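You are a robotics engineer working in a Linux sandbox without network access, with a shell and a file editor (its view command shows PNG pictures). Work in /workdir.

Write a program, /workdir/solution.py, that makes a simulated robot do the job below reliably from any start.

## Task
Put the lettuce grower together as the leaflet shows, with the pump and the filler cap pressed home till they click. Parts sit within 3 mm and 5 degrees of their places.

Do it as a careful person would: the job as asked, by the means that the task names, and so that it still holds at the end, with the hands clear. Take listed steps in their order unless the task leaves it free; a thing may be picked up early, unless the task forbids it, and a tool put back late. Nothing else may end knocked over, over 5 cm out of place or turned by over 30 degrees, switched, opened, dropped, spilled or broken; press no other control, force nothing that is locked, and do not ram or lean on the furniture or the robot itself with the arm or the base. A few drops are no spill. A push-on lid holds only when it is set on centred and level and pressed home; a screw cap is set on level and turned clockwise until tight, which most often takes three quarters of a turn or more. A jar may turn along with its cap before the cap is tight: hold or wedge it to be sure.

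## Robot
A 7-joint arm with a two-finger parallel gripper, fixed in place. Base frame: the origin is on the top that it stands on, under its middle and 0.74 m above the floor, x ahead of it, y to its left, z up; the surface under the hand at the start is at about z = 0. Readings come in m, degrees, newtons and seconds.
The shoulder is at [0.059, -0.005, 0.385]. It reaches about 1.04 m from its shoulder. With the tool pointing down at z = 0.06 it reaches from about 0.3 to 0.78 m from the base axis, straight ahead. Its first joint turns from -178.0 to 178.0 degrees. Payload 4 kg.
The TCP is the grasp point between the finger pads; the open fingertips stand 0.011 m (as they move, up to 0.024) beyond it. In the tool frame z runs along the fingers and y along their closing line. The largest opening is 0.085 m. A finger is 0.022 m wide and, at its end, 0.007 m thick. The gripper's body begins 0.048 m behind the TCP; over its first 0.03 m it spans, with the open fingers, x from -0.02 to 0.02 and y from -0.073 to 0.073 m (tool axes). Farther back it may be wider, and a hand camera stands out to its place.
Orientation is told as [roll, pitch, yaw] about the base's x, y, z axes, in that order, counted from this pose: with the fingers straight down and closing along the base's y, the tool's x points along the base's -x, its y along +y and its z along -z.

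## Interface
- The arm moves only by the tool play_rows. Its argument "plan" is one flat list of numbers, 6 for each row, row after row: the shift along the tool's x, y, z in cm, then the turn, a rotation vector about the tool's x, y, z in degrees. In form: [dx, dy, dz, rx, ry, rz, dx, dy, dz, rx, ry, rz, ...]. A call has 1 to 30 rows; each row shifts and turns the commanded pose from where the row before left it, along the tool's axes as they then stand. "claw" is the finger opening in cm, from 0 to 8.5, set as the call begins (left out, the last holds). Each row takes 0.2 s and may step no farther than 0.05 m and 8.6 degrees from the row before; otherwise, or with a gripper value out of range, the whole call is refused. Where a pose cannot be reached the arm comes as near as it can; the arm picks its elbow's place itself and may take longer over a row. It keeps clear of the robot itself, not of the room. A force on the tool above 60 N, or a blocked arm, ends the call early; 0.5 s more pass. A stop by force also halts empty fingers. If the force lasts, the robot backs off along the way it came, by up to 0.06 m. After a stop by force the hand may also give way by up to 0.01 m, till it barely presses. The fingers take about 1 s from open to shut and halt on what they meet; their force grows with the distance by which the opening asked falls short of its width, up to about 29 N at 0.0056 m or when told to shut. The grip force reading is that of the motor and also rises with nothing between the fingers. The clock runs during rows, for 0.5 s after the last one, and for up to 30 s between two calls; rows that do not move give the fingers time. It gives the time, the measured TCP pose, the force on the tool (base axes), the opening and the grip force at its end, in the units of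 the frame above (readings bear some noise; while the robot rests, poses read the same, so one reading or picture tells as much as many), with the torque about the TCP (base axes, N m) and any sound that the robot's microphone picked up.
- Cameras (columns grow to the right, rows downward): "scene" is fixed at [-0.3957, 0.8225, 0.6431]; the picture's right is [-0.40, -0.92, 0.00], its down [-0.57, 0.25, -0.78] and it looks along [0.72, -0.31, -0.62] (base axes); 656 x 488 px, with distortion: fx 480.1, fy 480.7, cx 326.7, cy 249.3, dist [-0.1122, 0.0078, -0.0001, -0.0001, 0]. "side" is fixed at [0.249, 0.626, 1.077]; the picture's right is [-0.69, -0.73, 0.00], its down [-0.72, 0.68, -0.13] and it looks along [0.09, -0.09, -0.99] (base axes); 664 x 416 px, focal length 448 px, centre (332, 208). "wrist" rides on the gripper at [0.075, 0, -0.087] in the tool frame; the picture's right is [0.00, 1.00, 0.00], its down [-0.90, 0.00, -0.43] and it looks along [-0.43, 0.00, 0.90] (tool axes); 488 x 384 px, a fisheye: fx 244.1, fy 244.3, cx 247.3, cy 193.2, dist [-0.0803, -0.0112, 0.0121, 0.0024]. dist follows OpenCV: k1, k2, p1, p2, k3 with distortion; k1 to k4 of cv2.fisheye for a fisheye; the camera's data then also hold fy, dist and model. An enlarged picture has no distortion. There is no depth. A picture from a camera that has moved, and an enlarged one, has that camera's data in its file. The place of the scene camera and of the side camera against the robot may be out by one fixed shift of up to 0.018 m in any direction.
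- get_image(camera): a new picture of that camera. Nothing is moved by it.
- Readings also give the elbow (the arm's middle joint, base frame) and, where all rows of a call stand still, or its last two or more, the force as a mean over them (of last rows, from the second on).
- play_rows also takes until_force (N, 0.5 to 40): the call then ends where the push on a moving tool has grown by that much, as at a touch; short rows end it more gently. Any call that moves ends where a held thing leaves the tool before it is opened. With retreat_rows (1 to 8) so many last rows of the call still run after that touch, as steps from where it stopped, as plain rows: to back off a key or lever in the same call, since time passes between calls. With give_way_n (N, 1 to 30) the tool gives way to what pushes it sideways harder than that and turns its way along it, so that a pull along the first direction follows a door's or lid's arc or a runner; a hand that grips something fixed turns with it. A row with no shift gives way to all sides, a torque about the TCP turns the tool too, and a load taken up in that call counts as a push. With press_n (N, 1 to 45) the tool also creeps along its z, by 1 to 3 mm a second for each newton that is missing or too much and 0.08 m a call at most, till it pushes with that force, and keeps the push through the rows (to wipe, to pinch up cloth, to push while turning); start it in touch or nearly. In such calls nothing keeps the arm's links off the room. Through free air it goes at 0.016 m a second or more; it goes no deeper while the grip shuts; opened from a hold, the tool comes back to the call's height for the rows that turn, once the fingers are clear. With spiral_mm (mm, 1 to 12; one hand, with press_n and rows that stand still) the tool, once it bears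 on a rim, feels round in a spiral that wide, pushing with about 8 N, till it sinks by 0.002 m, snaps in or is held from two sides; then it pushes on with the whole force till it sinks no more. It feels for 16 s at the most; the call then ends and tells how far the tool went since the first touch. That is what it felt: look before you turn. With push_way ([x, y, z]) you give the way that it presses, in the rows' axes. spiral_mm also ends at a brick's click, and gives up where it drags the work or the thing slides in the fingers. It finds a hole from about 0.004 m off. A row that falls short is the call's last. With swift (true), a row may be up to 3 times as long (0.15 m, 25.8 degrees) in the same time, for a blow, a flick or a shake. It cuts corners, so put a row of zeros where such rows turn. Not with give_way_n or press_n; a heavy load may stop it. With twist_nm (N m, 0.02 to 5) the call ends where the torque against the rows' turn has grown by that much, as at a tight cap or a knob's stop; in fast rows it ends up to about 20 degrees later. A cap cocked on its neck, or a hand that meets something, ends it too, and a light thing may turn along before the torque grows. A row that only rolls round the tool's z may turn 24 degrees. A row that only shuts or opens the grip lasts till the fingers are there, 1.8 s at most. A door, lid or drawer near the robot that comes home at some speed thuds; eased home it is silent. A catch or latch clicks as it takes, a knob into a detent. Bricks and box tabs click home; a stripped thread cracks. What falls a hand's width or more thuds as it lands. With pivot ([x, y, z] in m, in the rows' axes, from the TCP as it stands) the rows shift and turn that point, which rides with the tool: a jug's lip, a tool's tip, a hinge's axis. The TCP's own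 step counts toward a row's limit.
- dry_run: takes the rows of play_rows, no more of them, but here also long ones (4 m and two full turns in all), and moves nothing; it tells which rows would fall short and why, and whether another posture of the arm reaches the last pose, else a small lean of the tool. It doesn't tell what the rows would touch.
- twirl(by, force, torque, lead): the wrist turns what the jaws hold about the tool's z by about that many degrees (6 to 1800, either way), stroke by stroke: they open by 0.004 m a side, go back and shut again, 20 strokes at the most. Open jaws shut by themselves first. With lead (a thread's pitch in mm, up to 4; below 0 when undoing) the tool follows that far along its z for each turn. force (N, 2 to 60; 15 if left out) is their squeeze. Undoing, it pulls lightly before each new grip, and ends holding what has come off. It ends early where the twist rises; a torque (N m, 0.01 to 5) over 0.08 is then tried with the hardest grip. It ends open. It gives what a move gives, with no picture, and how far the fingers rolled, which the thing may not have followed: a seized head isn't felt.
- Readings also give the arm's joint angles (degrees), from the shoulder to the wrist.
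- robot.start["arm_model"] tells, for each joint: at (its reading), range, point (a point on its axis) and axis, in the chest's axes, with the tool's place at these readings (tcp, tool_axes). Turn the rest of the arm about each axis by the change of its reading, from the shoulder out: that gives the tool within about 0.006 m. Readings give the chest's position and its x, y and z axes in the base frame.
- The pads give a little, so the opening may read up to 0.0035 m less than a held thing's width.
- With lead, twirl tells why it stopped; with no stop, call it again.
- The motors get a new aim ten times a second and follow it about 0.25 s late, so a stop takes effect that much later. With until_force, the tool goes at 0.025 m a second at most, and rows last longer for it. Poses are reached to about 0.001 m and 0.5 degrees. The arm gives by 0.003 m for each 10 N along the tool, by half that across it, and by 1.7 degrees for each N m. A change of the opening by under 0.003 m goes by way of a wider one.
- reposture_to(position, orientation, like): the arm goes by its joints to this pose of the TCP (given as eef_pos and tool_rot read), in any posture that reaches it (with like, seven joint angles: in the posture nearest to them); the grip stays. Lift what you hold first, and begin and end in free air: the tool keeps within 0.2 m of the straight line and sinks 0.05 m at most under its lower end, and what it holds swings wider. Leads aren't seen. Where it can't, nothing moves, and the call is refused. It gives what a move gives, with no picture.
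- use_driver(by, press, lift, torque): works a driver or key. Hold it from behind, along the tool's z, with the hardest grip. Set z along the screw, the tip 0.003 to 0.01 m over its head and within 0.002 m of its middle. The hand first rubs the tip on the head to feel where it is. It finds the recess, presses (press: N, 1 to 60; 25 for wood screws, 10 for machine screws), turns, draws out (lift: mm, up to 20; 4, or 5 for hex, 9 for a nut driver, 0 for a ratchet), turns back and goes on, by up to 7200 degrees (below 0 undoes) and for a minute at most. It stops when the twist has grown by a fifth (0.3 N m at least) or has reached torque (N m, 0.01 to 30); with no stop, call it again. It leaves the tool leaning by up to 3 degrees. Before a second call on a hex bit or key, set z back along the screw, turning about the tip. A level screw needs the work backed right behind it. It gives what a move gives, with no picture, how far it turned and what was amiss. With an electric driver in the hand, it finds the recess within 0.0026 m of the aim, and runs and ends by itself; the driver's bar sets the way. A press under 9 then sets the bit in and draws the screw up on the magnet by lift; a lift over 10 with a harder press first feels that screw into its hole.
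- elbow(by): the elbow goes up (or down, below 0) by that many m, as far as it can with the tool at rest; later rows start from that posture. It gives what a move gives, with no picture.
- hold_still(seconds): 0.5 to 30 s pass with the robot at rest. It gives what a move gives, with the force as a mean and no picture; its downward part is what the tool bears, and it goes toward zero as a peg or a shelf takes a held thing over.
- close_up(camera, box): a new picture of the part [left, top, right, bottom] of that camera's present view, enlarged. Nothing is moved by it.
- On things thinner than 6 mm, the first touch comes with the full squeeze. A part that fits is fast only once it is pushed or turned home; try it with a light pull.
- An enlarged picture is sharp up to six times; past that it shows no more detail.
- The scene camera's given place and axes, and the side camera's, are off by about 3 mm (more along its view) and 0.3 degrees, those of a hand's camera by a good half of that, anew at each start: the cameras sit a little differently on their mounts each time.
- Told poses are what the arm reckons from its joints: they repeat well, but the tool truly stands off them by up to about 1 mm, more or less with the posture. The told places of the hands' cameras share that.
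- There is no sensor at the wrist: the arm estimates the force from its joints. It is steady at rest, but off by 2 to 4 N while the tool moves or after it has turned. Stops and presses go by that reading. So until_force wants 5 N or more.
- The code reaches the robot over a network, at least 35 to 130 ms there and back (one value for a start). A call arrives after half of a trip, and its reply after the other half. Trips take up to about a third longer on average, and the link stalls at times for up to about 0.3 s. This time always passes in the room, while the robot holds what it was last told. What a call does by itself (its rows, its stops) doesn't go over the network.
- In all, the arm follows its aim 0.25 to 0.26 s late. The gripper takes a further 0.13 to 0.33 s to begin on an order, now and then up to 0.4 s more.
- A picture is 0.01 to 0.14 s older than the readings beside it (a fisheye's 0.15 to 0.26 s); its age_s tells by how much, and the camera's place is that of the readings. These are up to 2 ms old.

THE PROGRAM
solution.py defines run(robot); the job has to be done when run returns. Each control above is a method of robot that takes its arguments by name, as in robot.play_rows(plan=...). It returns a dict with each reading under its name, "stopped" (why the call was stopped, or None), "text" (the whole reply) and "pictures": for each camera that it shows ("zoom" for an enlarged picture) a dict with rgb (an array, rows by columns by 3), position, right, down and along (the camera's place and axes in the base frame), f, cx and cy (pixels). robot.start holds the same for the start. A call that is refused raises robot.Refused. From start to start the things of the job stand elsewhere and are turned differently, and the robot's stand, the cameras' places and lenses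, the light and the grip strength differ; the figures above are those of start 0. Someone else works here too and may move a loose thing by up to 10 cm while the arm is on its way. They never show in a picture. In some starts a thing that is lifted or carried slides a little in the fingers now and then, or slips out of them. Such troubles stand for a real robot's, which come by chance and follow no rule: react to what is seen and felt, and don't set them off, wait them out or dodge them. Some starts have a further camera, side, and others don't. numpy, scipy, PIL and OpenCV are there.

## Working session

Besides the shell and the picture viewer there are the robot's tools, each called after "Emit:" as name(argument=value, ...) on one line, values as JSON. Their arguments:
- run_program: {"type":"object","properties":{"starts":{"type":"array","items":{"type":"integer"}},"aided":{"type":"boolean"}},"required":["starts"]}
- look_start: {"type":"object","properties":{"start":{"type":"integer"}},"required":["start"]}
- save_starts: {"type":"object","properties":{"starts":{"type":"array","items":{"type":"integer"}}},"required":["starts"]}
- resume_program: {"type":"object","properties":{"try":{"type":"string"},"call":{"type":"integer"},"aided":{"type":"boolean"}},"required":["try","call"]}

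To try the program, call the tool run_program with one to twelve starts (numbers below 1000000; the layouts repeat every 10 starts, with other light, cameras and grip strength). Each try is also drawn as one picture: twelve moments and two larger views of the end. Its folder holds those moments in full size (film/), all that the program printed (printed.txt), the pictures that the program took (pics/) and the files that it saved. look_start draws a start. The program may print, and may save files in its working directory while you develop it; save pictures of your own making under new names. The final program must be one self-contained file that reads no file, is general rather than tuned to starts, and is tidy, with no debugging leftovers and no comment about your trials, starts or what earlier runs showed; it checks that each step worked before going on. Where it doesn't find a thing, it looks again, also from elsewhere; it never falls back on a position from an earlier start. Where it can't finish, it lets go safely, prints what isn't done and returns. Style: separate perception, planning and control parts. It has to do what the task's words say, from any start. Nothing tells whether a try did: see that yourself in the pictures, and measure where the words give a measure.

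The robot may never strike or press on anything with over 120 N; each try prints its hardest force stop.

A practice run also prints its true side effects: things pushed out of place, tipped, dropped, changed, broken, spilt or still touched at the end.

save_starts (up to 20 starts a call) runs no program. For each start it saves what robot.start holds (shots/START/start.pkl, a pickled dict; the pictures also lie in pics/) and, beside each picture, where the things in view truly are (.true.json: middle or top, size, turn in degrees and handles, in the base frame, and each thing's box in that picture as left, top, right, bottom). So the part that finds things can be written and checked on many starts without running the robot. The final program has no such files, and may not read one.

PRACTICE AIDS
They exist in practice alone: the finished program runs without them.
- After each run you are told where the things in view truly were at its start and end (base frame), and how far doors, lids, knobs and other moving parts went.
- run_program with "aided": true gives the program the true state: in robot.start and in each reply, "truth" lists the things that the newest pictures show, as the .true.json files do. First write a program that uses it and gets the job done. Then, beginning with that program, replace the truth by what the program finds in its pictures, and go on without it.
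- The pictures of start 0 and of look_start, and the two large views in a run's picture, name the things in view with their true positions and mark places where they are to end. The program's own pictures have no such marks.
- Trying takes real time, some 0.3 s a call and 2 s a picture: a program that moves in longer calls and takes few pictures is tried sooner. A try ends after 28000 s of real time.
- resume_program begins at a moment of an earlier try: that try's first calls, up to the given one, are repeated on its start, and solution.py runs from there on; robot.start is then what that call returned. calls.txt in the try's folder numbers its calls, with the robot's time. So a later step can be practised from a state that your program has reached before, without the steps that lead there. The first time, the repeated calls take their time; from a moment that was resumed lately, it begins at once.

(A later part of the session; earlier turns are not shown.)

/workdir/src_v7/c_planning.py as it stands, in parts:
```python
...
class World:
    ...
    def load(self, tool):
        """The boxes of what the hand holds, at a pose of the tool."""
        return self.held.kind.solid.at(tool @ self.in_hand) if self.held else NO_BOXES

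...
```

Emit:
run_program(starts=[65167,66168,67169,68170,69171,70172,71173,72174,73175,74176,75179,76180])

```text
start 65167: the program ran to its end; ended at 530 s after 325 calls; force stops 0; side effects: none; picture: runs/074_start65167/film.png
truly, at the start (base frame, m): grow deck middle [0.138, 0.298, 0.027], turned -90.0 degrees; net basket middle [0.572, 0.203, 0.04], turned -180.0 degrees; seed pod middle [0.567, 0.293, 0.043], turned -180.0 degrees; clear dome middle [0.452, 0.403, 0.031], turned -180.0 degrees; net basket middle [0.652, 0.203, 0.04], turned -180.0 degrees; seed pod middle [0.647, 0.293, 0.043], turned -180.0 degrees; clear dome middle [0.537, 0.403, 0.031], turned -180.0 degrees; net basket middle [0.732, 0.203, 0.04], turned -180.0 degrees; seed pod middle [0.727, 0.293, 0.043], turned -180.0 degrees; clear dome middle [0.622, 0.403, 0.031], turned -180.0 degrees; lamp post middle [0.737, 0.403, 0.122], turned -180.0 degrees; lamp hood middle [-0.012, 0.303, 0.024], turned -90.0 degrees; water pump middle [0.267, 0.398, 0.036], turned -180.0 degrees; filler cap middle [0.347, 0.398, 0.02], turned -180.0 degrees; grower tank middle [0.372, 0.245, 0.051], turned -180.0 degrees; grower board middle [0.362, 0.303, 0.019], turned -180.0 degrees
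truly, at the end (base frame, m): grow deck middle [0.372, 0.258, 0.097], turned 180.0 degrees; net basket middle [0.33, 0.257, 0.082], turned 179.0 degrees; seed pod middle [0.329, 0.257, 0.089], turned 179.0 degrees; clear dome middle [0.331, 0.257, 0.116], turned 180.0 degrees; net basket middle [0.4, 0.257, 0.082], turned 180.0 degrees; seed pod middle [0.401, 0.256, 0.089], turned 180.0 degrees; clear dome middle [0.401, 0.258, 0.116], turned 180.0 degrees; net basket middle [0.47, 0.258, 0.082], turned 180.0 degrees; seed pod middle [0.472, 0.258, 0.089], turned 180.0 degrees; clear dome middle [0.47, 0.257, 0.116], turned 180.0 degrees; lamp post middle [0.372, 0.184, 0.142], turned -180.0 degrees; lamp hood middle [0.372, 0.229, 0.243], turned -180.0 degrees; water pump middle [0.274, 0.258, 0.044], turned -180.0 degrees; filler cap middle [0.267, 0.258, 0.102], turned 180.0 degrees; grower tank middle [0.372, 0.245, 0.051], turned -180.0 degrees; grower board middle [0.362, 0.303, 0.019], turned -180.0 degrees
The grower is put together.

start 66168: the program ran to its end; ended at 523 s after 332 calls; force stops 0; side effects: none; picture: runs/074_start66168/film.png
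truly, at the start (base frame, m): grow deck middle [0.138, 0.298, 0.027], turned -90.0 degrees; net basket middle [0.572, 0.203, 0.04], turned -180.0 degrees; seed pod middle [0.567, 0.293, 0.043], turned -180.0 degrees; clear dome middle [0.452, 0.403, 0.031], turned -180.0 degrees; net basket middle [0.652, 0.203, 0.04], turned -180.0 degrees; seed pod middle [0.647, 0.293, 0.043], turned -180.0 degrees; clear dome middle [0.537, 0.403, 0.031], turned -180.0 degrees; net basket middle [0.732, 0.203, 0.04], turned -180.0 degrees; seed pod middle [0.727, 0.293, 0.043], turned -180.0 degrees; clear dome middle [0.622, 0.403, 0.031], turned -180.0 degrees; lamp post middle [0.737, 0.403, 0.122], turned -180.0 degrees; lamp hood middle [-0.011, 0.303, 0.024], turned -90.0 degrees; water pump middle [0.267, 0.398, 0.036], turned -180.0 degrees; filler cap middle [0.347, 0.398, 0.02], turned -180.0 degrees; grower board middle [0.362, 0.303, 0.019], turned -180.0 degrees
truly, at the end (base frame, m): grow deck middle [0.372, 0.259, 0.097], turned 180.0 degrees; net basket middle [0.33, 0.259, 0.082], turned 179.0 degrees; seed pod middle [0.33, 0.26, 0.089], turned 179.0 degrees; clear dome middle [0.33, 0.259, 0.116], turned 179.0 degrees; net basket middle [0.4, 0.26, 0.082], turned 171.0 degrees; seed pod middle [0.402, 0.259, 0.089], turned 180.0 degrees; clear dome middle [0.4, 0.26, 0.116], turned -180.0 degrees; net basket middle [0.47, 0.259, 0.082], turned 180.0 degrees; seed pod middle [0.469, 0.258, 0.089], turned -179.0 degrees; clear dome middle [0.47, 0.259, 0.116], turned -180.0 degrees; lamp post middle [0.372, 0.185, 0.142], turned 180.0 degrees; lamp hood middle [0.373, 0.23, 0.242], turned 180.0 degrees; water pump middle [0.274, 0.258, 0.044], turned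 174.0 degrees; filler cap middle [0.267, 0.259, 0.102], turned 180.0 degrees; grower tank middle [0.372, 0.245, 0.051], turned 180.0 degrees; grower board middle [0.362, 0.303, 0.019], turned 180.0 degrees
The grower is put together.

start 67169: the program ran to its end; ended at 517 s after 320 calls; force stops 0; side effects: none; picture: runs/074_start67169/film.png
truly, at the start (base frame, m): grow deck middle [0.088, 0.448, 0.027], turned -90.0 degrees; net basket middle [0.522, 0.353, 0.04], turned -180.0 degrees; seed pod middle [0.517, 0.443, 0.043], turned -180.0 degrees; clear dome middle [0.402, 0.553, 0.031], turned -180.0 degrees; net basket middle [0.602, 0.353, 0.04], turned -180.0 degrees; seed pod middle [0.597, 0.443, 0.043], turned -180.0 degrees; clear dome middle [0.487, 0.553, 0.031], turned -180.0 degrees; net basket middle [0.682, 0.353, 0.04], turned -180.0 degrees; seed pod middle [0.677, 0.443, 0.043], turned -180.0 degrees; clear dome middle [0.572, 0.553, 0.031], turned -180.0 degrees; lamp post middle [0.687, 0.553, 0.122], turned -180.0 degrees; lamp hood middle [-0.062, 0.453, 0.024], turned -90.0 degrees; water pump middle [0.217, 0.548, 0.036], turned -180.0 degrees; filler cap middle [0.297, 0.548, 0.02], turned -180.0 degrees; grower leaflet middle [0.388, 0.099, 0.133], turned 173.0 degrees; grower tank middle [0.322, 0.395, 0.051], turned -180.0 degrees
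truly, at the end (base frame, m): grow deck middle [0.322, 0.409, 0.097], turned -180.0 degrees; net basket middle [0.281, 0.409, 0.082], turned -180.0 degrees; seed pod middle [0.281, 0.408, 0.089], turned -180.0 degrees; clear dome middle [0.281, 0.409, 0.116], turned -180.0 degrees; net basket middle [0.35, 0.409, 0.082], turned -180.0 degrees; seed pod middle [0.351, 0.409, 0.089], turned 180.0 degrees; clear dome middle [0.35, 0.409, 0.116], turned -180.0 degrees; net basket middle [0.42, 0.409, 0.082], turned -179.0 degrees; seed pod middle [0.419, 0.408, 0.089], turned -180.0 degrees; clear dome middle [0.419, 0.409, 0.116], turned -179.0 degrees; lamp post middle [0.322, 0.335, 0.142], turned 180.0 degrees; lamp hood middle [0.323, 0.38, 0.242], turned 180.0 degrees; water pump middle [0.224, 0.408, 0.044], turned -180.0 degrees; filler cap middle [0.217, 0.408, 0.102], turned 180.0 degrees; grower tank middle [0.322, 0.395, 0.051], turned 180.0 degrees; grower board middle [0.312, 0.453, 0.019], turned -180.0 degrees
The grower is put together.

start 68170: the program ran to its end; ended at 511 s after 324 calls; force stops 0; side effects: none; picture: runs/074_start68170/film.png
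truly, at the start (base frame, m): grow deck middle [0.088, 0.448, 0.027], turned -90.0 degrees; net basket middle [0.522, 0.353, 0.04], turned -180.0 degrees; seed pod middle [0.517, 0.443, 0.043], turned -180.0 degrees; clear dome middle [0.402, 0.553, 0.031], turned -180.0 degrees; net basket middle [0.602, 0.353, 0.04], turned -180.0 degrees; seed pod middle [0.597, 0.443, 0.043], turned -180.0 degrees; clear dome middle [0.487, 0.553, 0.031], turned -180.0 degrees; net basket middle [0.682, 0.353, 0.04], turned -180.0 degrees; seed pod middle [0.677, 0.443, 0.043], turned -180.0 degrees; clear dome middle [0.572, 0.553, 0.031], turned -180.0 degrees; lamp post middle [0.687, 0.553, 0.122], turned -180.0 degrees; lamp hood middle [-0.062, 0.453, 0.024], turned -90.0 degrees; water pump middle [0.217, 0.548, 0.036], turned -180.0 degrees; filler cap middle [0.297, 0.548, 0.02], turned -180.0 degrees; grower leaflet middle [0.371, 0.114, 0.133], turned -169.0 degrees; grower tank middle [0.322, 0.395, 0.051], turned -180.0 degrees
truly, at the end (base frame, m): grow deck middle [0.321, 0.408, 0.097], turned 180.0 degrees; net basket middle [0.279, 0.407, 0.082], turned 179.0 degrees; seed pod middle [0.281, 0.407, 0.089], turned 179.0 degrees; clear dome middle [0.28, 0.408, 0.116], turned 179.0 degrees; net basket middle [0.349, 0.408, 0.082], turned 180.0 degrees; seed pod middle [0.348, 0.408, 0.089], turned 180.0 degrees; clear dome middle [0.349, 0.408, 0.116], turned -180.0 degrees; net basket middle [0.419, 0.408, 0.082], turned 180.0 degrees; seed pod middle [0.419, 0.407, 0.089], turned 179.0 degrees; clear dome middle [0.42, 0.408, 0.116], turned 179.0 degrees; lamp post middle [0.322, 0.335, 0.142], turned 180.0 degrees; lamp hood middle [0.321, 0.38,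 0.242], turned 180.0 degrees; water pump middle [0.224, 0.408, 0.044], turned 180.0 degrees; filler cap middle [0.216, 0.408, 0.102], turned 180.0 degrees; grower tank middle [0.322, 0.395, 0.051], turned 180.0 degrees; grower board middle [0.312, 0.453, 0.019], turned -180.0 degrees
The grower is put together.

start 69171: the program ran to its end; ended at 529 s after 330 calls; force stops 0; side effects: none; picture: runs/074_start69171/film.png
truly, at the start (base frame, m): grow deck middle [0.138, 0.298, 0.027], turned -90.0 degrees; net basket middle [0.572, 0.203, 0.04], turned -180.0 degrees; seed pod middle [0.567, 0.293, 0.043], turned -180.0 degrees; clear dome middle [0.452, 0.403, 0.031], turned -180.0 degrees; net basket middle [0.652, 0.203, 0.04], turned -180.0 degrees; seed pod middle [0.647, 0.293, 0.043], turned -180.0 degrees; clear dome middle [0.537, 0.403, 0.031], turned -180.0 degrees; net basket middle [0.732, 0.203, 0.04], turned -180.0 degrees; seed pod middle [0.727, 0.293, 0.043], turned -180.0 degrees; clear dome middle [0.622, 0.403, 0.031], turned -180.0 degrees; lamp post middle [0.737, 0.403, 0.122], turned -180.0 degrees; lamp hood middle [-0.012, 0.303, 0.024], turned -90.0 degrees; water pump middle [0.267, 0.398, 0.036], turned -180.0 degrees; filler cap middle [0.347, 0.398, 0.02], turned -180.0 degrees; grower board middle [0.362, 0.303, 0.019], turned -180.0 degrees; grower tank middle [0.372, 0.245, 0.051], turned -180.0 degrees
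truly, at the end (base frame, m): grow deck middle [0.372, 0.258, 0.097], turned -180.0 degrees; net basket middle [0.33, 0.258, 0.082], turned -180.0 degrees; seed pod middle [0.33, 0.258, 0.089], turned -179.0 degrees; clear dome middle [0.331, 0.258, 0.116], turned 180.0 degrees; net basket middle [0.399, 0.259, 0.082], turned -180.0 degrees; seed pod middle [0.399, 0.257, 0.089], turned -179.0 degrees; clear dome middle [0.4, 0.258, 0.116], turned -180.0 degrees; net basket middle [0.47, 0.259, 0.082], turned -180.0 degrees; seed pod middle [0.47, 0.259, 0.089], turned -179.0 degrees; clear dome middle [0.47, 0.259, 0.116], turned -179.0 degrees; lamp post middle [0.372, 0.184, 0.142], turned -180.0 degrees; lamp hood middle [0.372, 0.229, 0.242], turned -180.0 degrees; water pump middle [0.274, 0.258, 0.044], turned -180.0 degrees; filler cap middle [0.267, 0.258, 0.102], turned -180.0 degrees; grower tank middle [0.372, 0.245, 0.051], turned -180.0 degrees; grower board middle [0.362, 0.303, 0.019], turned -180.0 degrees
The grower is put together.

start 70172: the program ran to its end; ended at 523 s after 326 calls; force stops 0; side effects: none; picture: runs/074_start70172/film.png
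truly, at the start (base frame, m): grow deck middle [0.088, 0.448, 0.027], turned -90.0 degrees; net basket middle [0.522, 0.353, 0.04], turned -180.0 degrees; seed pod middle [0.517, 0.443, 0.043], turned -180.0 degrees; clear dome middle [0.402, 0.553, 0.031], turned -180.0 degrees; net basket middle [0.602, 0.353, 0.04], turned -180.0 degrees; seed pod middle [0.597, 0.443, 0.043], turned -180.0 degrees; clear dome middle [0.487, 0.553, 0.031], turned -180.0 degrees; net basket middle [0.682, 0.353, 0.04], turned -180.0 degrees; seed pod middle [0.677, 0.443, 0.043], turned -180.0 degrees; clear dome middle [0.572, 0.553, 0.031], turned -180.0 degrees; lamp post middle [0.687, 0.553, 0.122], turned -180.0 degrees; lamp hood middle [-0.062, 0.453, 0.024], turned -90.0 degrees; water pump middle [0.217, 0.548, 0.036], turned -180.0 degrees; filler cap middle [0.297, 0.548, 0.02], turned -180.0 degrees
truly, at the end (base frame, m): grow deck middle [0.322, 0.408, 0.097], turned -180.0 degrees; net basket middle [0.28, 0.408, 0.082], turned 180.0 degrees; seed pod middle [0.279, 0.408, 0.089], turned -179.0 degrees; clear dome middle [0.281, 0.409, 0.116], turned 180.0 degrees; net basket middle [0.35, 0.409, 0.082], turned -180.0 degrees; seed pod middle [0.35, 0.41, 0.089], turned 180.0 degrees; clear dome middle [0.35, 0.408, 0.116], turned 180.0 degrees; net basket middle [0.421, 0.408, 0.082], turned 180.0 degrees; seed pod middle [0.42, 0.407, 0.089], turned -180.0 degrees; clear dome middle [0.421, 0.409, 0.116], turned 180.0 degrees; lamp post middle [0.322, 0.334, 0.142], turned -180.0 degrees; lamp hood middle [0.322, 0.379, 0.242], turned -180.0 degrees; water pump middle [0.224, 0.408, 0.044], turned 180.0 degrees; filler cap middle [0.217, 0.408, 0.102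], turned 180.0 degrees; grower tank middle [0.322, 0.395, 0.051], turned -180.0 degrees; grower board middle [0.312, 0.453, 0.019], turned -180.0 degrees
The grower is put together.

start 71173: the program ran to its end; ended at 534 s after 333 calls; force stops 0; side effects: none; picture: runs/074_start71173/film.png
truly, at the start (base frame, m): grow deck middle [0.138, 0.298, 0.027], turned -90.0 degrees; net basket middle [0.572, 0.203, 0.04], turned -180.0 degrees; seed pod middle [0.567, 0.293, 0.043], turned -180.0 degrees; clear dome middle [0.452, 0.403, 0.031], turned -180.0 degrees; net basket middle [0.652, 0.203, 0.04], turned -180.0 degrees; seed pod middle [0.647, 0.293, 0.043], turned -180.0 degrees; clear dome middle [0.537, 0.403, 0.031], turned -180.0 degrees; net basket middle [0.732, 0.203, 0.04], turned -180.0 degrees; seed pod middle [0.727, 0.293, 0.043], turned -180.0 degrees; clear dome middle [0.622, 0.403, 0.031], turned -180.0 degrees; lamp post middle [0.737, 0.403, 0.122], turned -180.0 degrees; lamp hood middle [-0.012, 0.303, 0.024], turned -90.0 degrees; water pump middle [0.267, 0.398, 0.036], turned -180.0 degrees; filler cap middle [0.347, 0.398, 0.02], turned -180.0 degrees; grower tank middle [0.372, 0.245, 0.051], turned -180.0 degrees; grower board middle [0.362, 0.303, 0.019], turned -180.0 degrees
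truly, at the end (base frame, m): grow deck middle [0.372, 0.258, 0.097], turned -180.0 degrees; net basket middle [0.33, 0.258, 0.082], turned 180.0 degrees; seed pod middle [0.329, 0.257, 0.089], turned -179.0 degrees; clear dome middle [0.33, 0.257, 0.116], turned -179.0 degrees; net basket middle [0.4, 0.258, 0.082], turned -179.0 degrees; seed pod middle [0.401, 0.258, 0.089], turned -179.0 degrees; clear dome middle [0.399, 0.257, 0.116], turned -179.0 degrees; net basket middle [0.47, 0.258, 0.082], turned -180.0 degrees; seed pod middle [0.471, 0.257, 0.089], turned 180.0 degrees; clear dome middle [0.471, 0.258, 0.116], turned -179.0 degrees; lamp post middle [0.372, 0.184, 0.142], turned -180.0 degrees; lamp hood middle [0.372, 0.229, 0.242], turned -180.0 degrees; water pump middle [0.274, 0.258, 0.044], turned -179.0 degrees; filler cap middle [0.267, 0.258, 0.102], turned -180.0 degrees; grower tank middle [0.372, 0.245, 0.051], turned -180.0 degrees; grower board middle [0.362, 0.303, 0.019], turned -180.0 degrees
The grower is put together.

start 72174: the program ran to its end; ended at 525 s after 329 calls; force stops 0; side effects: none; picture: runs/074_start72174/film.png
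truly, at the start (base frame, m): grow deck middle [0.138, 0.298, 0.027], turned -90.0 degrees; net basket middle [0.572, 0.203, 0.04], turned -180.0 degrees; seed pod middle [0.567, 0.293, 0.043], turned -180.0 degrees; clear dome middle [0.452, 0.403, 0.031], turned -180.0 degrees; net basket middle [0.652, 0.203, 0.04], turned -180.0 degrees; seed pod middle [0.647, 0.293, 0.043], turned -180.0 degrees; clear dome middle [0.537, 0.403, 0.031], turned -180.0 degrees; net basket middle [0.732, 0.203, 0.04], turned -180.0 degrees; seed pod middle [0.727, 0.293, 0.043], turned -180.0 degrees; clear dome middle [0.622, 0.403, 0.031], turned -180.0 degrees; lamp post middle [0.737, 0.403, 0.122], turned -180.0 degrees; lamp hood middle [-0.012, 0.303, 0.024], turned -90.0 degrees; water pump middle [0.267, 0.398, 0.036], turned -180.0 degrees; filler cap middle [0.347, 0.398, 0.02], turned -180.0 degrees; grower board middle [0.362, 0.303, 0.019], turned -180.0 degrees; grower tank middle [0.372, 0.245, 0.051], turned -180.0 degrees
truly, at the end (base frame, m): grow deck middle [0.371, 0.258, 0.097], turned 180.0 degrees; net basket middle [0.329, 0.258, 0.082], turned 180.0 degrees; seed pod middle [0.328, 0.259, 0.089], turned 179.0 degrees; clear dome middle [0.33, 0.258, 0.116], turned 179.0 degrees; net basket middle [0.399, 0.257, 0.082], turned 180.0 degrees; seed pod middle [0.398, 0.257, 0.089], turned 166.0 degrees; clear dome middle [0.4, 0.257, 0.116], turned -180.0 degrees; net basket middle [0.469, 0.258, 0.082], turned 179.0 degrees; seed pod middle [0.468, 0.259, 0.089], turned 180.0 degrees; clear dome middle [0.469, 0.258, 0.116], turned 179.0 degrees; lamp post middle [0.372, 0.185, 0.142], turned 180.0 degrees; lamp hood middle [0.371, 0.23, 0.242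], turned 180.0 degrees; water pump middle [0.274, 0.258, 0.044], turned -180.0 degrees; filler cap middle [0.266, 0.258, 0.102], turned 169.0 degrees; grower tank middle [0.372, 0.245, 0.051], turned 180.0 degrees; grower board middle [0.362, 0.303, 0.019], turned -180.0 degrees
The grower is put together.

start 73175: the program ran to its end; ended at 541 s after 326 calls; force stops 0; side effects: none; picture: runs/074_start73175/film.png
truly, at the start (base frame, m): grow deck middle [0.138, 0.298, 0.027], turned -90.0 degrees; net basket middle [0.572, 0.203, 0.04], turned -180.0 degrees; seed pod middle [0.567, 0.293, 0.043], turned -180.0 degrees; clear dome middle [0.452, 0.403, 0.031], turned -180.0 degrees; net basket middle [0.652, 0.203, 0.04], turned -180.0 degrees; seed pod middle [0.647, 0.293, 0.043], turned -180.0 degrees; clear dome middle [0.537, 0.403, 0.031], turned -180.0 degrees; net basket middle [0.732, 0.203, 0.04], turned -180.0 degrees; seed pod middle [0.727, 0.293, 0.043], turned -180.0 degrees; clear dome middle [0.622, 0.403, 0.031], turned -180.0 degrees; lamp post middle [0.737, 0.403, 0.122], turned -180.0 degrees; lamp hood middle [-0.012, 0.303, 0.024], turned -90.0 degrees; water pump middle [0.267, 0.398, 0.036], turned -180.0 degrees; filler cap middle [0.347, 0.398, 0.02], turned -180.0 degrees
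truly, at the end (base frame, m): grow deck middle [0.372, 0.258, 0.097], turned -180.0 degrees; net basket middle [0.331, 0.258, 0.082], turned -180.0 degrees; seed pod middle [0.33, 0.257, 0.089], turned 169.0 degrees; clear dome middle [0.331, 0.258, 0.116], turned -175.0 degrees; net basket middle [0.399, 0.258, 0.082], turned 179.0 degrees; seed pod middle [0.4, 0.258, 0.089], turned -180.0 degrees; clear dome middle [0.4, 0.258, 0.116], turned -180.0 degrees; net basket middle [0.47, 0.258, 0.082], turned -179.0 degrees; seed pod middle [0.47, 0.257, 0.089], turned -179.0 degrees; clear dome middle [0.47, 0.258, 0.116], turned -179.0 degrees; lamp post middle [0.372, 0.184, 0.142], turned -180.0 degrees; lamp hood middle [0.372, 0.229, 0.242], turned -180.0 degrees; water pump middle [0.274, 0.258, 0.044], turned 180.0 degrees; filler cap middle [0.267, 0.258, 0.102], turned -180.0 degrees; grower tank middle [0.372, 0.245, 0.051], turned -180.0 degrees; grower board middle [0.362, 0.303, 0.019], turned -180.0 degrees
The grower is put together.

start 74176: the program ran to its end; ended at 515 s after 322 calls; force stops 0; side effects: none; picture: runs/074_start74176/film.png
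truly, at the start (base frame, m): grow deck middle [0.138, 0.298, 0.027], turned -90.0 degrees; net basket middle [0.572, 0.203, 0.04], turned -180.0 degrees; seed pod middle [0.567, 0.293, 0.043], turned -180.0 degrees; clear dome middle [0.452, 0.403, 0.031], turned -180.0 degrees; net basket middle [0.652, 0.203, 0.04], turned -180.0 degrees; seed pod middle [0.647, 0.293, 0.043], turned -180.0 degrees; clear dome middle [0.537, 0.403, 0.031], turned -180.0 degrees; net basket middle [0.732, 0.203, 0.04], turned -180.0 degrees; seed pod middle [0.727, 0.293, 0.043], turned -180.0 degrees; clear dome middle [0.622, 0.403, 0.031], turned -180.0 degrees; lamp post middle [0.737, 0.403, 0.122], turned -180.0 degrees; lamp hood middle [-0.011, 0.303, 0.024], turned -90.0 degrees; water pump middle [0.267, 0.398, 0.036], turned -180.0 degrees; filler cap middle [0.347, 0.398, 0.02], turned -180.0 degrees; grower tank middle [0.372, 0.245, 0.051], turned -180.0 degrees; grower board middle [0.362, 0.303, 0.019], turned -180.0 degrees
truly, at the end (base frame, m): grow deck middle [0.371, 0.258, 0.097], turned 180.0 degrees; net basket middle [0.33, 0.258, 0.082], turned -180.0 degrees; seed pod middle [0.331, 0.258, 0.089], turned 180.0 degrees; clear dome middle [0.331, 0.258, 0.116], turned 180.0 degrees; net basket middle [0.399, 0.258, 0.082], turned 180.0 degrees; seed pod middle [0.399, 0.258, 0.089], turned -180.0 degrees; clear dome middle [0.4, 0.258, 0.116], turned -180.0 degrees; net basket middle [0.47, 0.258, 0.082], turned -180.0 degrees; seed pod middle [0.468, 0.258, 0.089], turned 180.0 degrees; clear dome middle [0.47, 0.257, 0.116], turned 180.0 degrees; lamp post middle [0.372, 0.184, 0.142], turned -180.0 degrees; lamp hood middle [0.372, 0.229,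 0.242], turned 180.0 degrees; water pump middle [0.274, 0.258, 0.044], turned -180.0 degrees; filler cap middle [0.266, 0.258, 0.102], turned -180.0 degrees; grower tank middle [0.372, 0.245, 0.051], turned 180.0 degrees; grower board middle [0.362, 0.303, 0.019], turned -180.0 degrees
The grower is put together.

start 75179: the program ran to its end; ended at 515 s after 324 calls; force stops 0; side effects: none; picture: runs/074_start75179/film.png
truly, at the start (base frame, m): grow deck middle [0.088, 0.448, 0.027], turned -90.0 degrees; net basket middle [0.522, 0.353, 0.04], turned -180.0 degrees; seed pod middle [0.517, 0.443, 0.043], turned -180.0 degrees; clear dome middle [0.402, 0.553, 0.031], turned -180.0 degrees; net basket middle [0.602, 0.353, 0.04], turned -180.0 degrees; seed pod middle [0.597, 0.443, 0.043], turned -180.0 degrees; clear dome middle [0.487, 0.553, 0.031], turned -180.0 degrees; net basket middle [0.682, 0.353, 0.04], turned -180.0 degrees; seed pod middle [0.677, 0.443, 0.043], turned -180.0 degrees; clear dome middle [0.572, 0.553, 0.031], turned -180.0 degrees; lamp post middle [0.687, 0.553, 0.122], turned -180.0 degrees; lamp hood middle [-0.062, 0.453, 0.024], turned -90.0 degrees; water pump middle [0.217, 0.548, 0.036], turned -180.0 degrees; filler cap middle [0.297, 0.548, 0.02], turned -180.0 degrees; grower tank middle [0.322, 0.395, 0.051], turned -180.0 degrees; grower board middle [0.312, 0.453, 0.019], turned -180.0 degrees
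truly, at the end (base frame, m): grow deck middle [0.322, 0.408, 0.097], turned -180.0 degrees; net basket middle [0.28, 0.408, 0.082], turned -180.0 degrees; seed pod middle [0.28, 0.407, 0.089], turned 180.0 degrees; clear dome middle [0.28, 0.408, 0.116], turned -180.0 degrees; net basket middle [0.35, 0.409, 0.082], turned -179.0 degrees; seed pod middle [0.349, 0.41, 0.089], turned -180.0 degrees; clear dome middle [0.35, 0.409, 0.116], turned -180.0 degrees; net basket middle [0.42, 0.409, 0.082], turned -180.0 degrees; seed pod middle [0.419, 0.409, 0.089], turned -179.0 degrees; clear dome middle [0.421, 0.41, 0.116], turned -179.0 degrees; lamp post middle [0.322, 0.334, 0.142], turned -180.0 degrees; lamp hood middle [0.322, 0.379, 0.242], turned -180.0 degrees; water pump middle [0.224, 0.408, 0.044], turned -180.0 degrees; filler cap middle [0.217, 0.408, 0.102], turned -179.0 degrees; grower tank middle [0.322, 0.395, 0.051], turned -180.0 degrees; grower board middle [0.312, 0.453, 0.019], turned -180.0 degrees
The grower is put together.

start 76180: the program ran to its end; ended at 532 s after 324 calls; force stops 0; side effects: none; picture: runs/074_start76180/film.png
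truly, at the start (base frame, m): grow deck middle [0.088, 0.448, 0.027], turned -90.0 degrees; net basket middle [0.522, 0.353, 0.04], turned -180.0 degrees; seed pod middle [0.517, 0.443, 0.043], turned -180.0 degrees; clear dome middle [0.402, 0.553, 0.031], turned -180.0 degrees; net basket middle [0.602, 0.353, 0.04], turned -180.0 degrees; seed pod middle [0.597, 0.443, 0.043], turned -180.0 degrees; clear dome middle [0.487, 0.553, 0.031], turned -180.0 degrees; net basket middle [0.682, 0.353, 0.04], turned -180.0 degrees; seed pod middle [0.677, 0.443, 0.043], turned -180.0 degrees; clear dome middle [0.572, 0.553, 0.031], turned -180.0 degrees; lamp post middle [0.687, 0.553, 0.122], turned -180.0 degrees; lamp hood middle [-0.062, 0.453, 0.024], turned -90.0 degrees; water pump middle [0.217, 0.548, 0.036], turned -180.0 degrees; filler cap middle [0.297, 0.548, 0.02], turned -180.0 degrees; grower tank middle [0.322, 0.395, 0.051], turned -180.0 degrees; grower board middle [0.312, 0.453, 0.019], turned -180.0 degrees
truly, at the end (base frame, m): grow deck middle [0.322, 0.408, 0.097], turned -180.0 degrees; net basket middle [0.281, 0.408, 0.082], turned 180.0 degrees; seed pod middle [0.282, 0.408, 0.089], turned 179.0 degrees; clear dome middle [0.282, 0.408, 0.116], turned 180.0 degrees; net basket middle [0.35, 0.408, 0.082], turned -180.0 degrees; seed pod middle [0.35, 0.408, 0.089], turned 179.0 degrees; clear dome middle [0.351, 0.408, 0.116], turned 180.0 degrees; net basket middle [0.421, 0.409, 0.082], turned 180.0 degrees; seed pod middle [0.421, 0.408, 0.089], turned 180.0 degrees; clear dome middle [0.422, 0.409, 0.116], turned -179.0 degrees; lamp post middle [0.323, 0.334, 0.142], turned -180.0 degrees; lamp hood middle [0.324, 0.379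, 0.242], turned -180.0 degrees; water pump middle [0.224, 0.408, 0.044], turned -179.0 degrees; filler cap middle [0.217, 0.408, 0.102], turned -179.0 degrees; grower tank middle [0.322, 0.395, 0.051], turned -180.0 degrees; grower board middle [0.312, 0.453, 0.019], turned -180.0 degrees
The grower is put together.
```

```bash
cd /workdir; ls runs/074_start72174/pics | grep -c png; ls runs/074_start72174/pics | grep zoom | grep png | tr '\n' ' '; cat dev/mv.py | head -30; python3 - <<'E'
import pickle
L=pickle.load(open('runs/004_start0/log.pkl','rb'))
print(type(L), len(L))
print(list(L.keys()) if isinstance(L,dict) else [ (x[0] if isinstance(x,(list,tuple)) else x.get('name')) for x in L])
E
```

```text
92
049_zoom.png 107_zoom.png 128_zoom.png 149_zoom.png 168_zoom.png 189_zoom.png 210_zoom.png 232_zoom.png 256_zoom.png 278_zoom.png 301_zoom.png 314_zoom.png 317_zoom.png 331_zoom.png 332_zoom.png 342_zoom.png 345_zoom.png import sys,pickle,cv2,numpy as np
a=pickle.load(open(f'/workdir/runs/{sys.argv[1]}/log.pkl','rb')); N=sys.argv[3:]; c=int(sys.argv[2]); s=min(488,1400//c)
def g(n):
    im=a[n]['rgb'][...,::-1]; im=np.clip((im/255.)**0.75*255,0,255).astype(np.uint8)
    k=s/max(im.shape[:2]); im=cv2.resize(im,None,fx=k,fy=k,interpolation=cv2.INTER_AREA)
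    im=cv2.copyMakeBorder(im,0,s-im.shape[0],0,s-im.shape[1],0); cv2.putText(im,n,(3,14),0,0.5,(255,255,0)); return im
T=[g(n) for n in N]; T+=[np.zeros_like(T[0])]*(-len(T)%c)
cv2.imwrite('/workdir/v.png',np.vstack([np.hstack(T[i:i+c]) for i in range(0,len(T),c)]))
<class 'dict'> 48
['survey0', 'survey1', 'tank0', 'tank0_z', 'ring0', 'ring0_z', 'socket0', 'socket0_z', 'tank90', 'tank90_z', 'ring90', 'ring90_z', 'socket90', 'socket90_z', 'pump90', 'pump90_z', 'cap90', 'cap90_z', 'dome90', 'dome90_z', 'pod90', 'pod90_z', 'basket90', 'basket90_z', 'pump0', 'pump0_z', 'cap0', 'cap0_z', 'dome0', 'dome0_z', 'pod0', 'pod0_z', 'basket0', 'basket0_z', 'deck90', 'deck90_z', 'deckh90', 'deckf90', 'hood90', 'hood90_z', 'hoodn90', 'deck180', 'deck180_z', 'deckh180', 'deckf180', 'hood180', 'hood180_z', 'hoodn180']
```

View /workdir/runs/074_start72174/film.png

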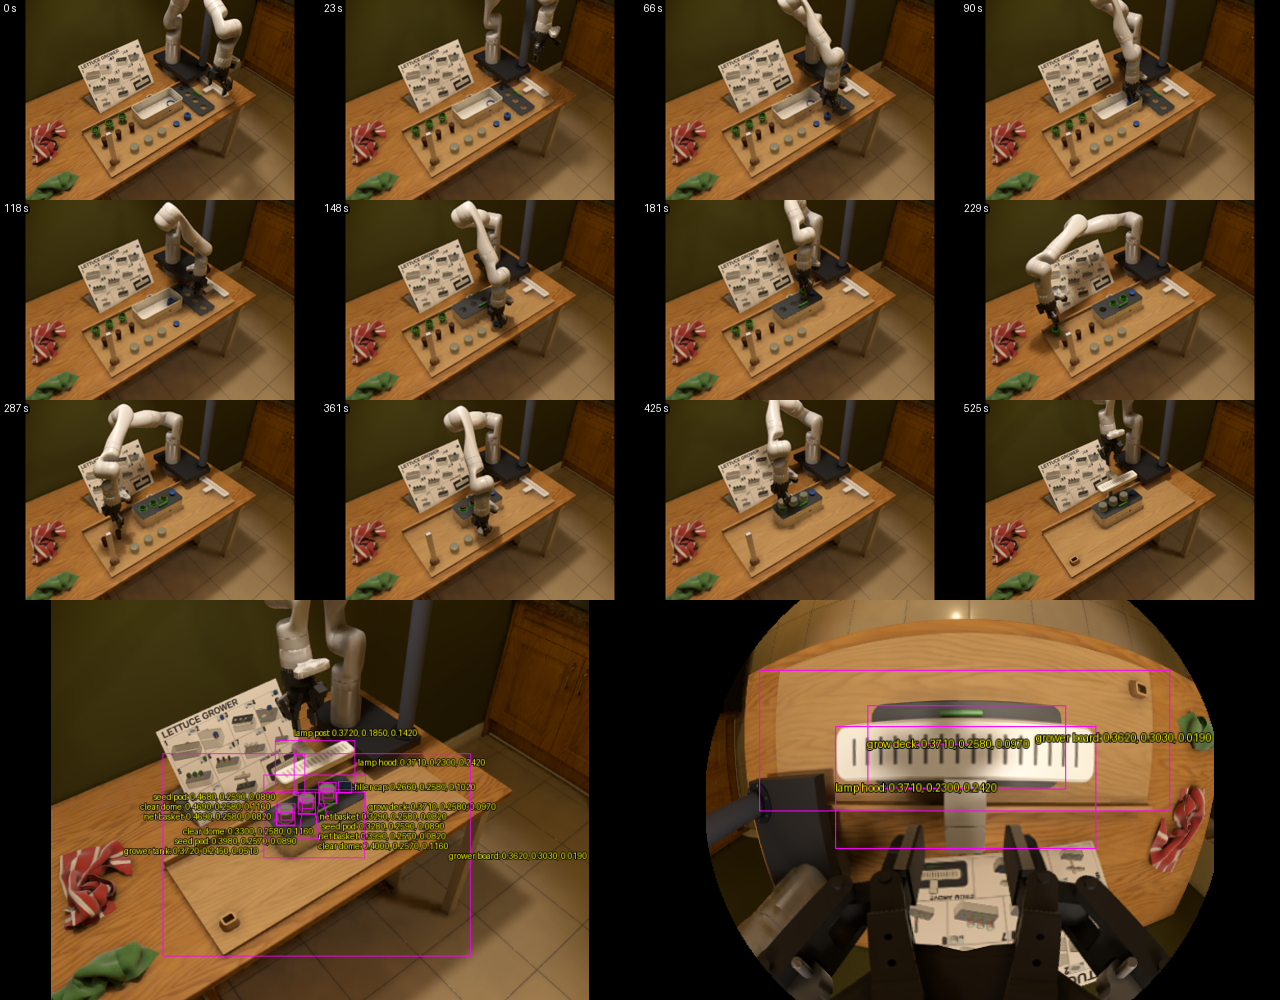

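```bash
cd /workdir && python3 dev/mv.py 004_start0 5 pump0_z cap0_z basket0_z pod0_z dome0_z pump90_z cap90_z basket90_z pod90_z dome90_z && cmp solution.py final_v7.py && echo "solution.py is the tested file"
```

```text
solution.py is the tested file
```

View /workdir/v.png

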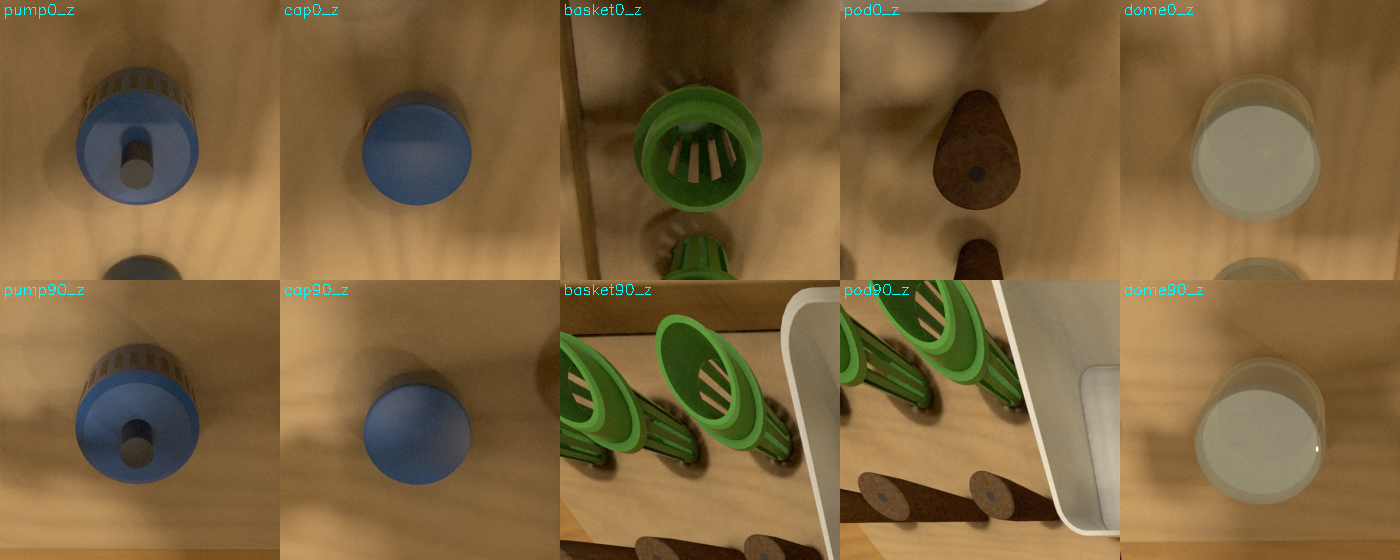

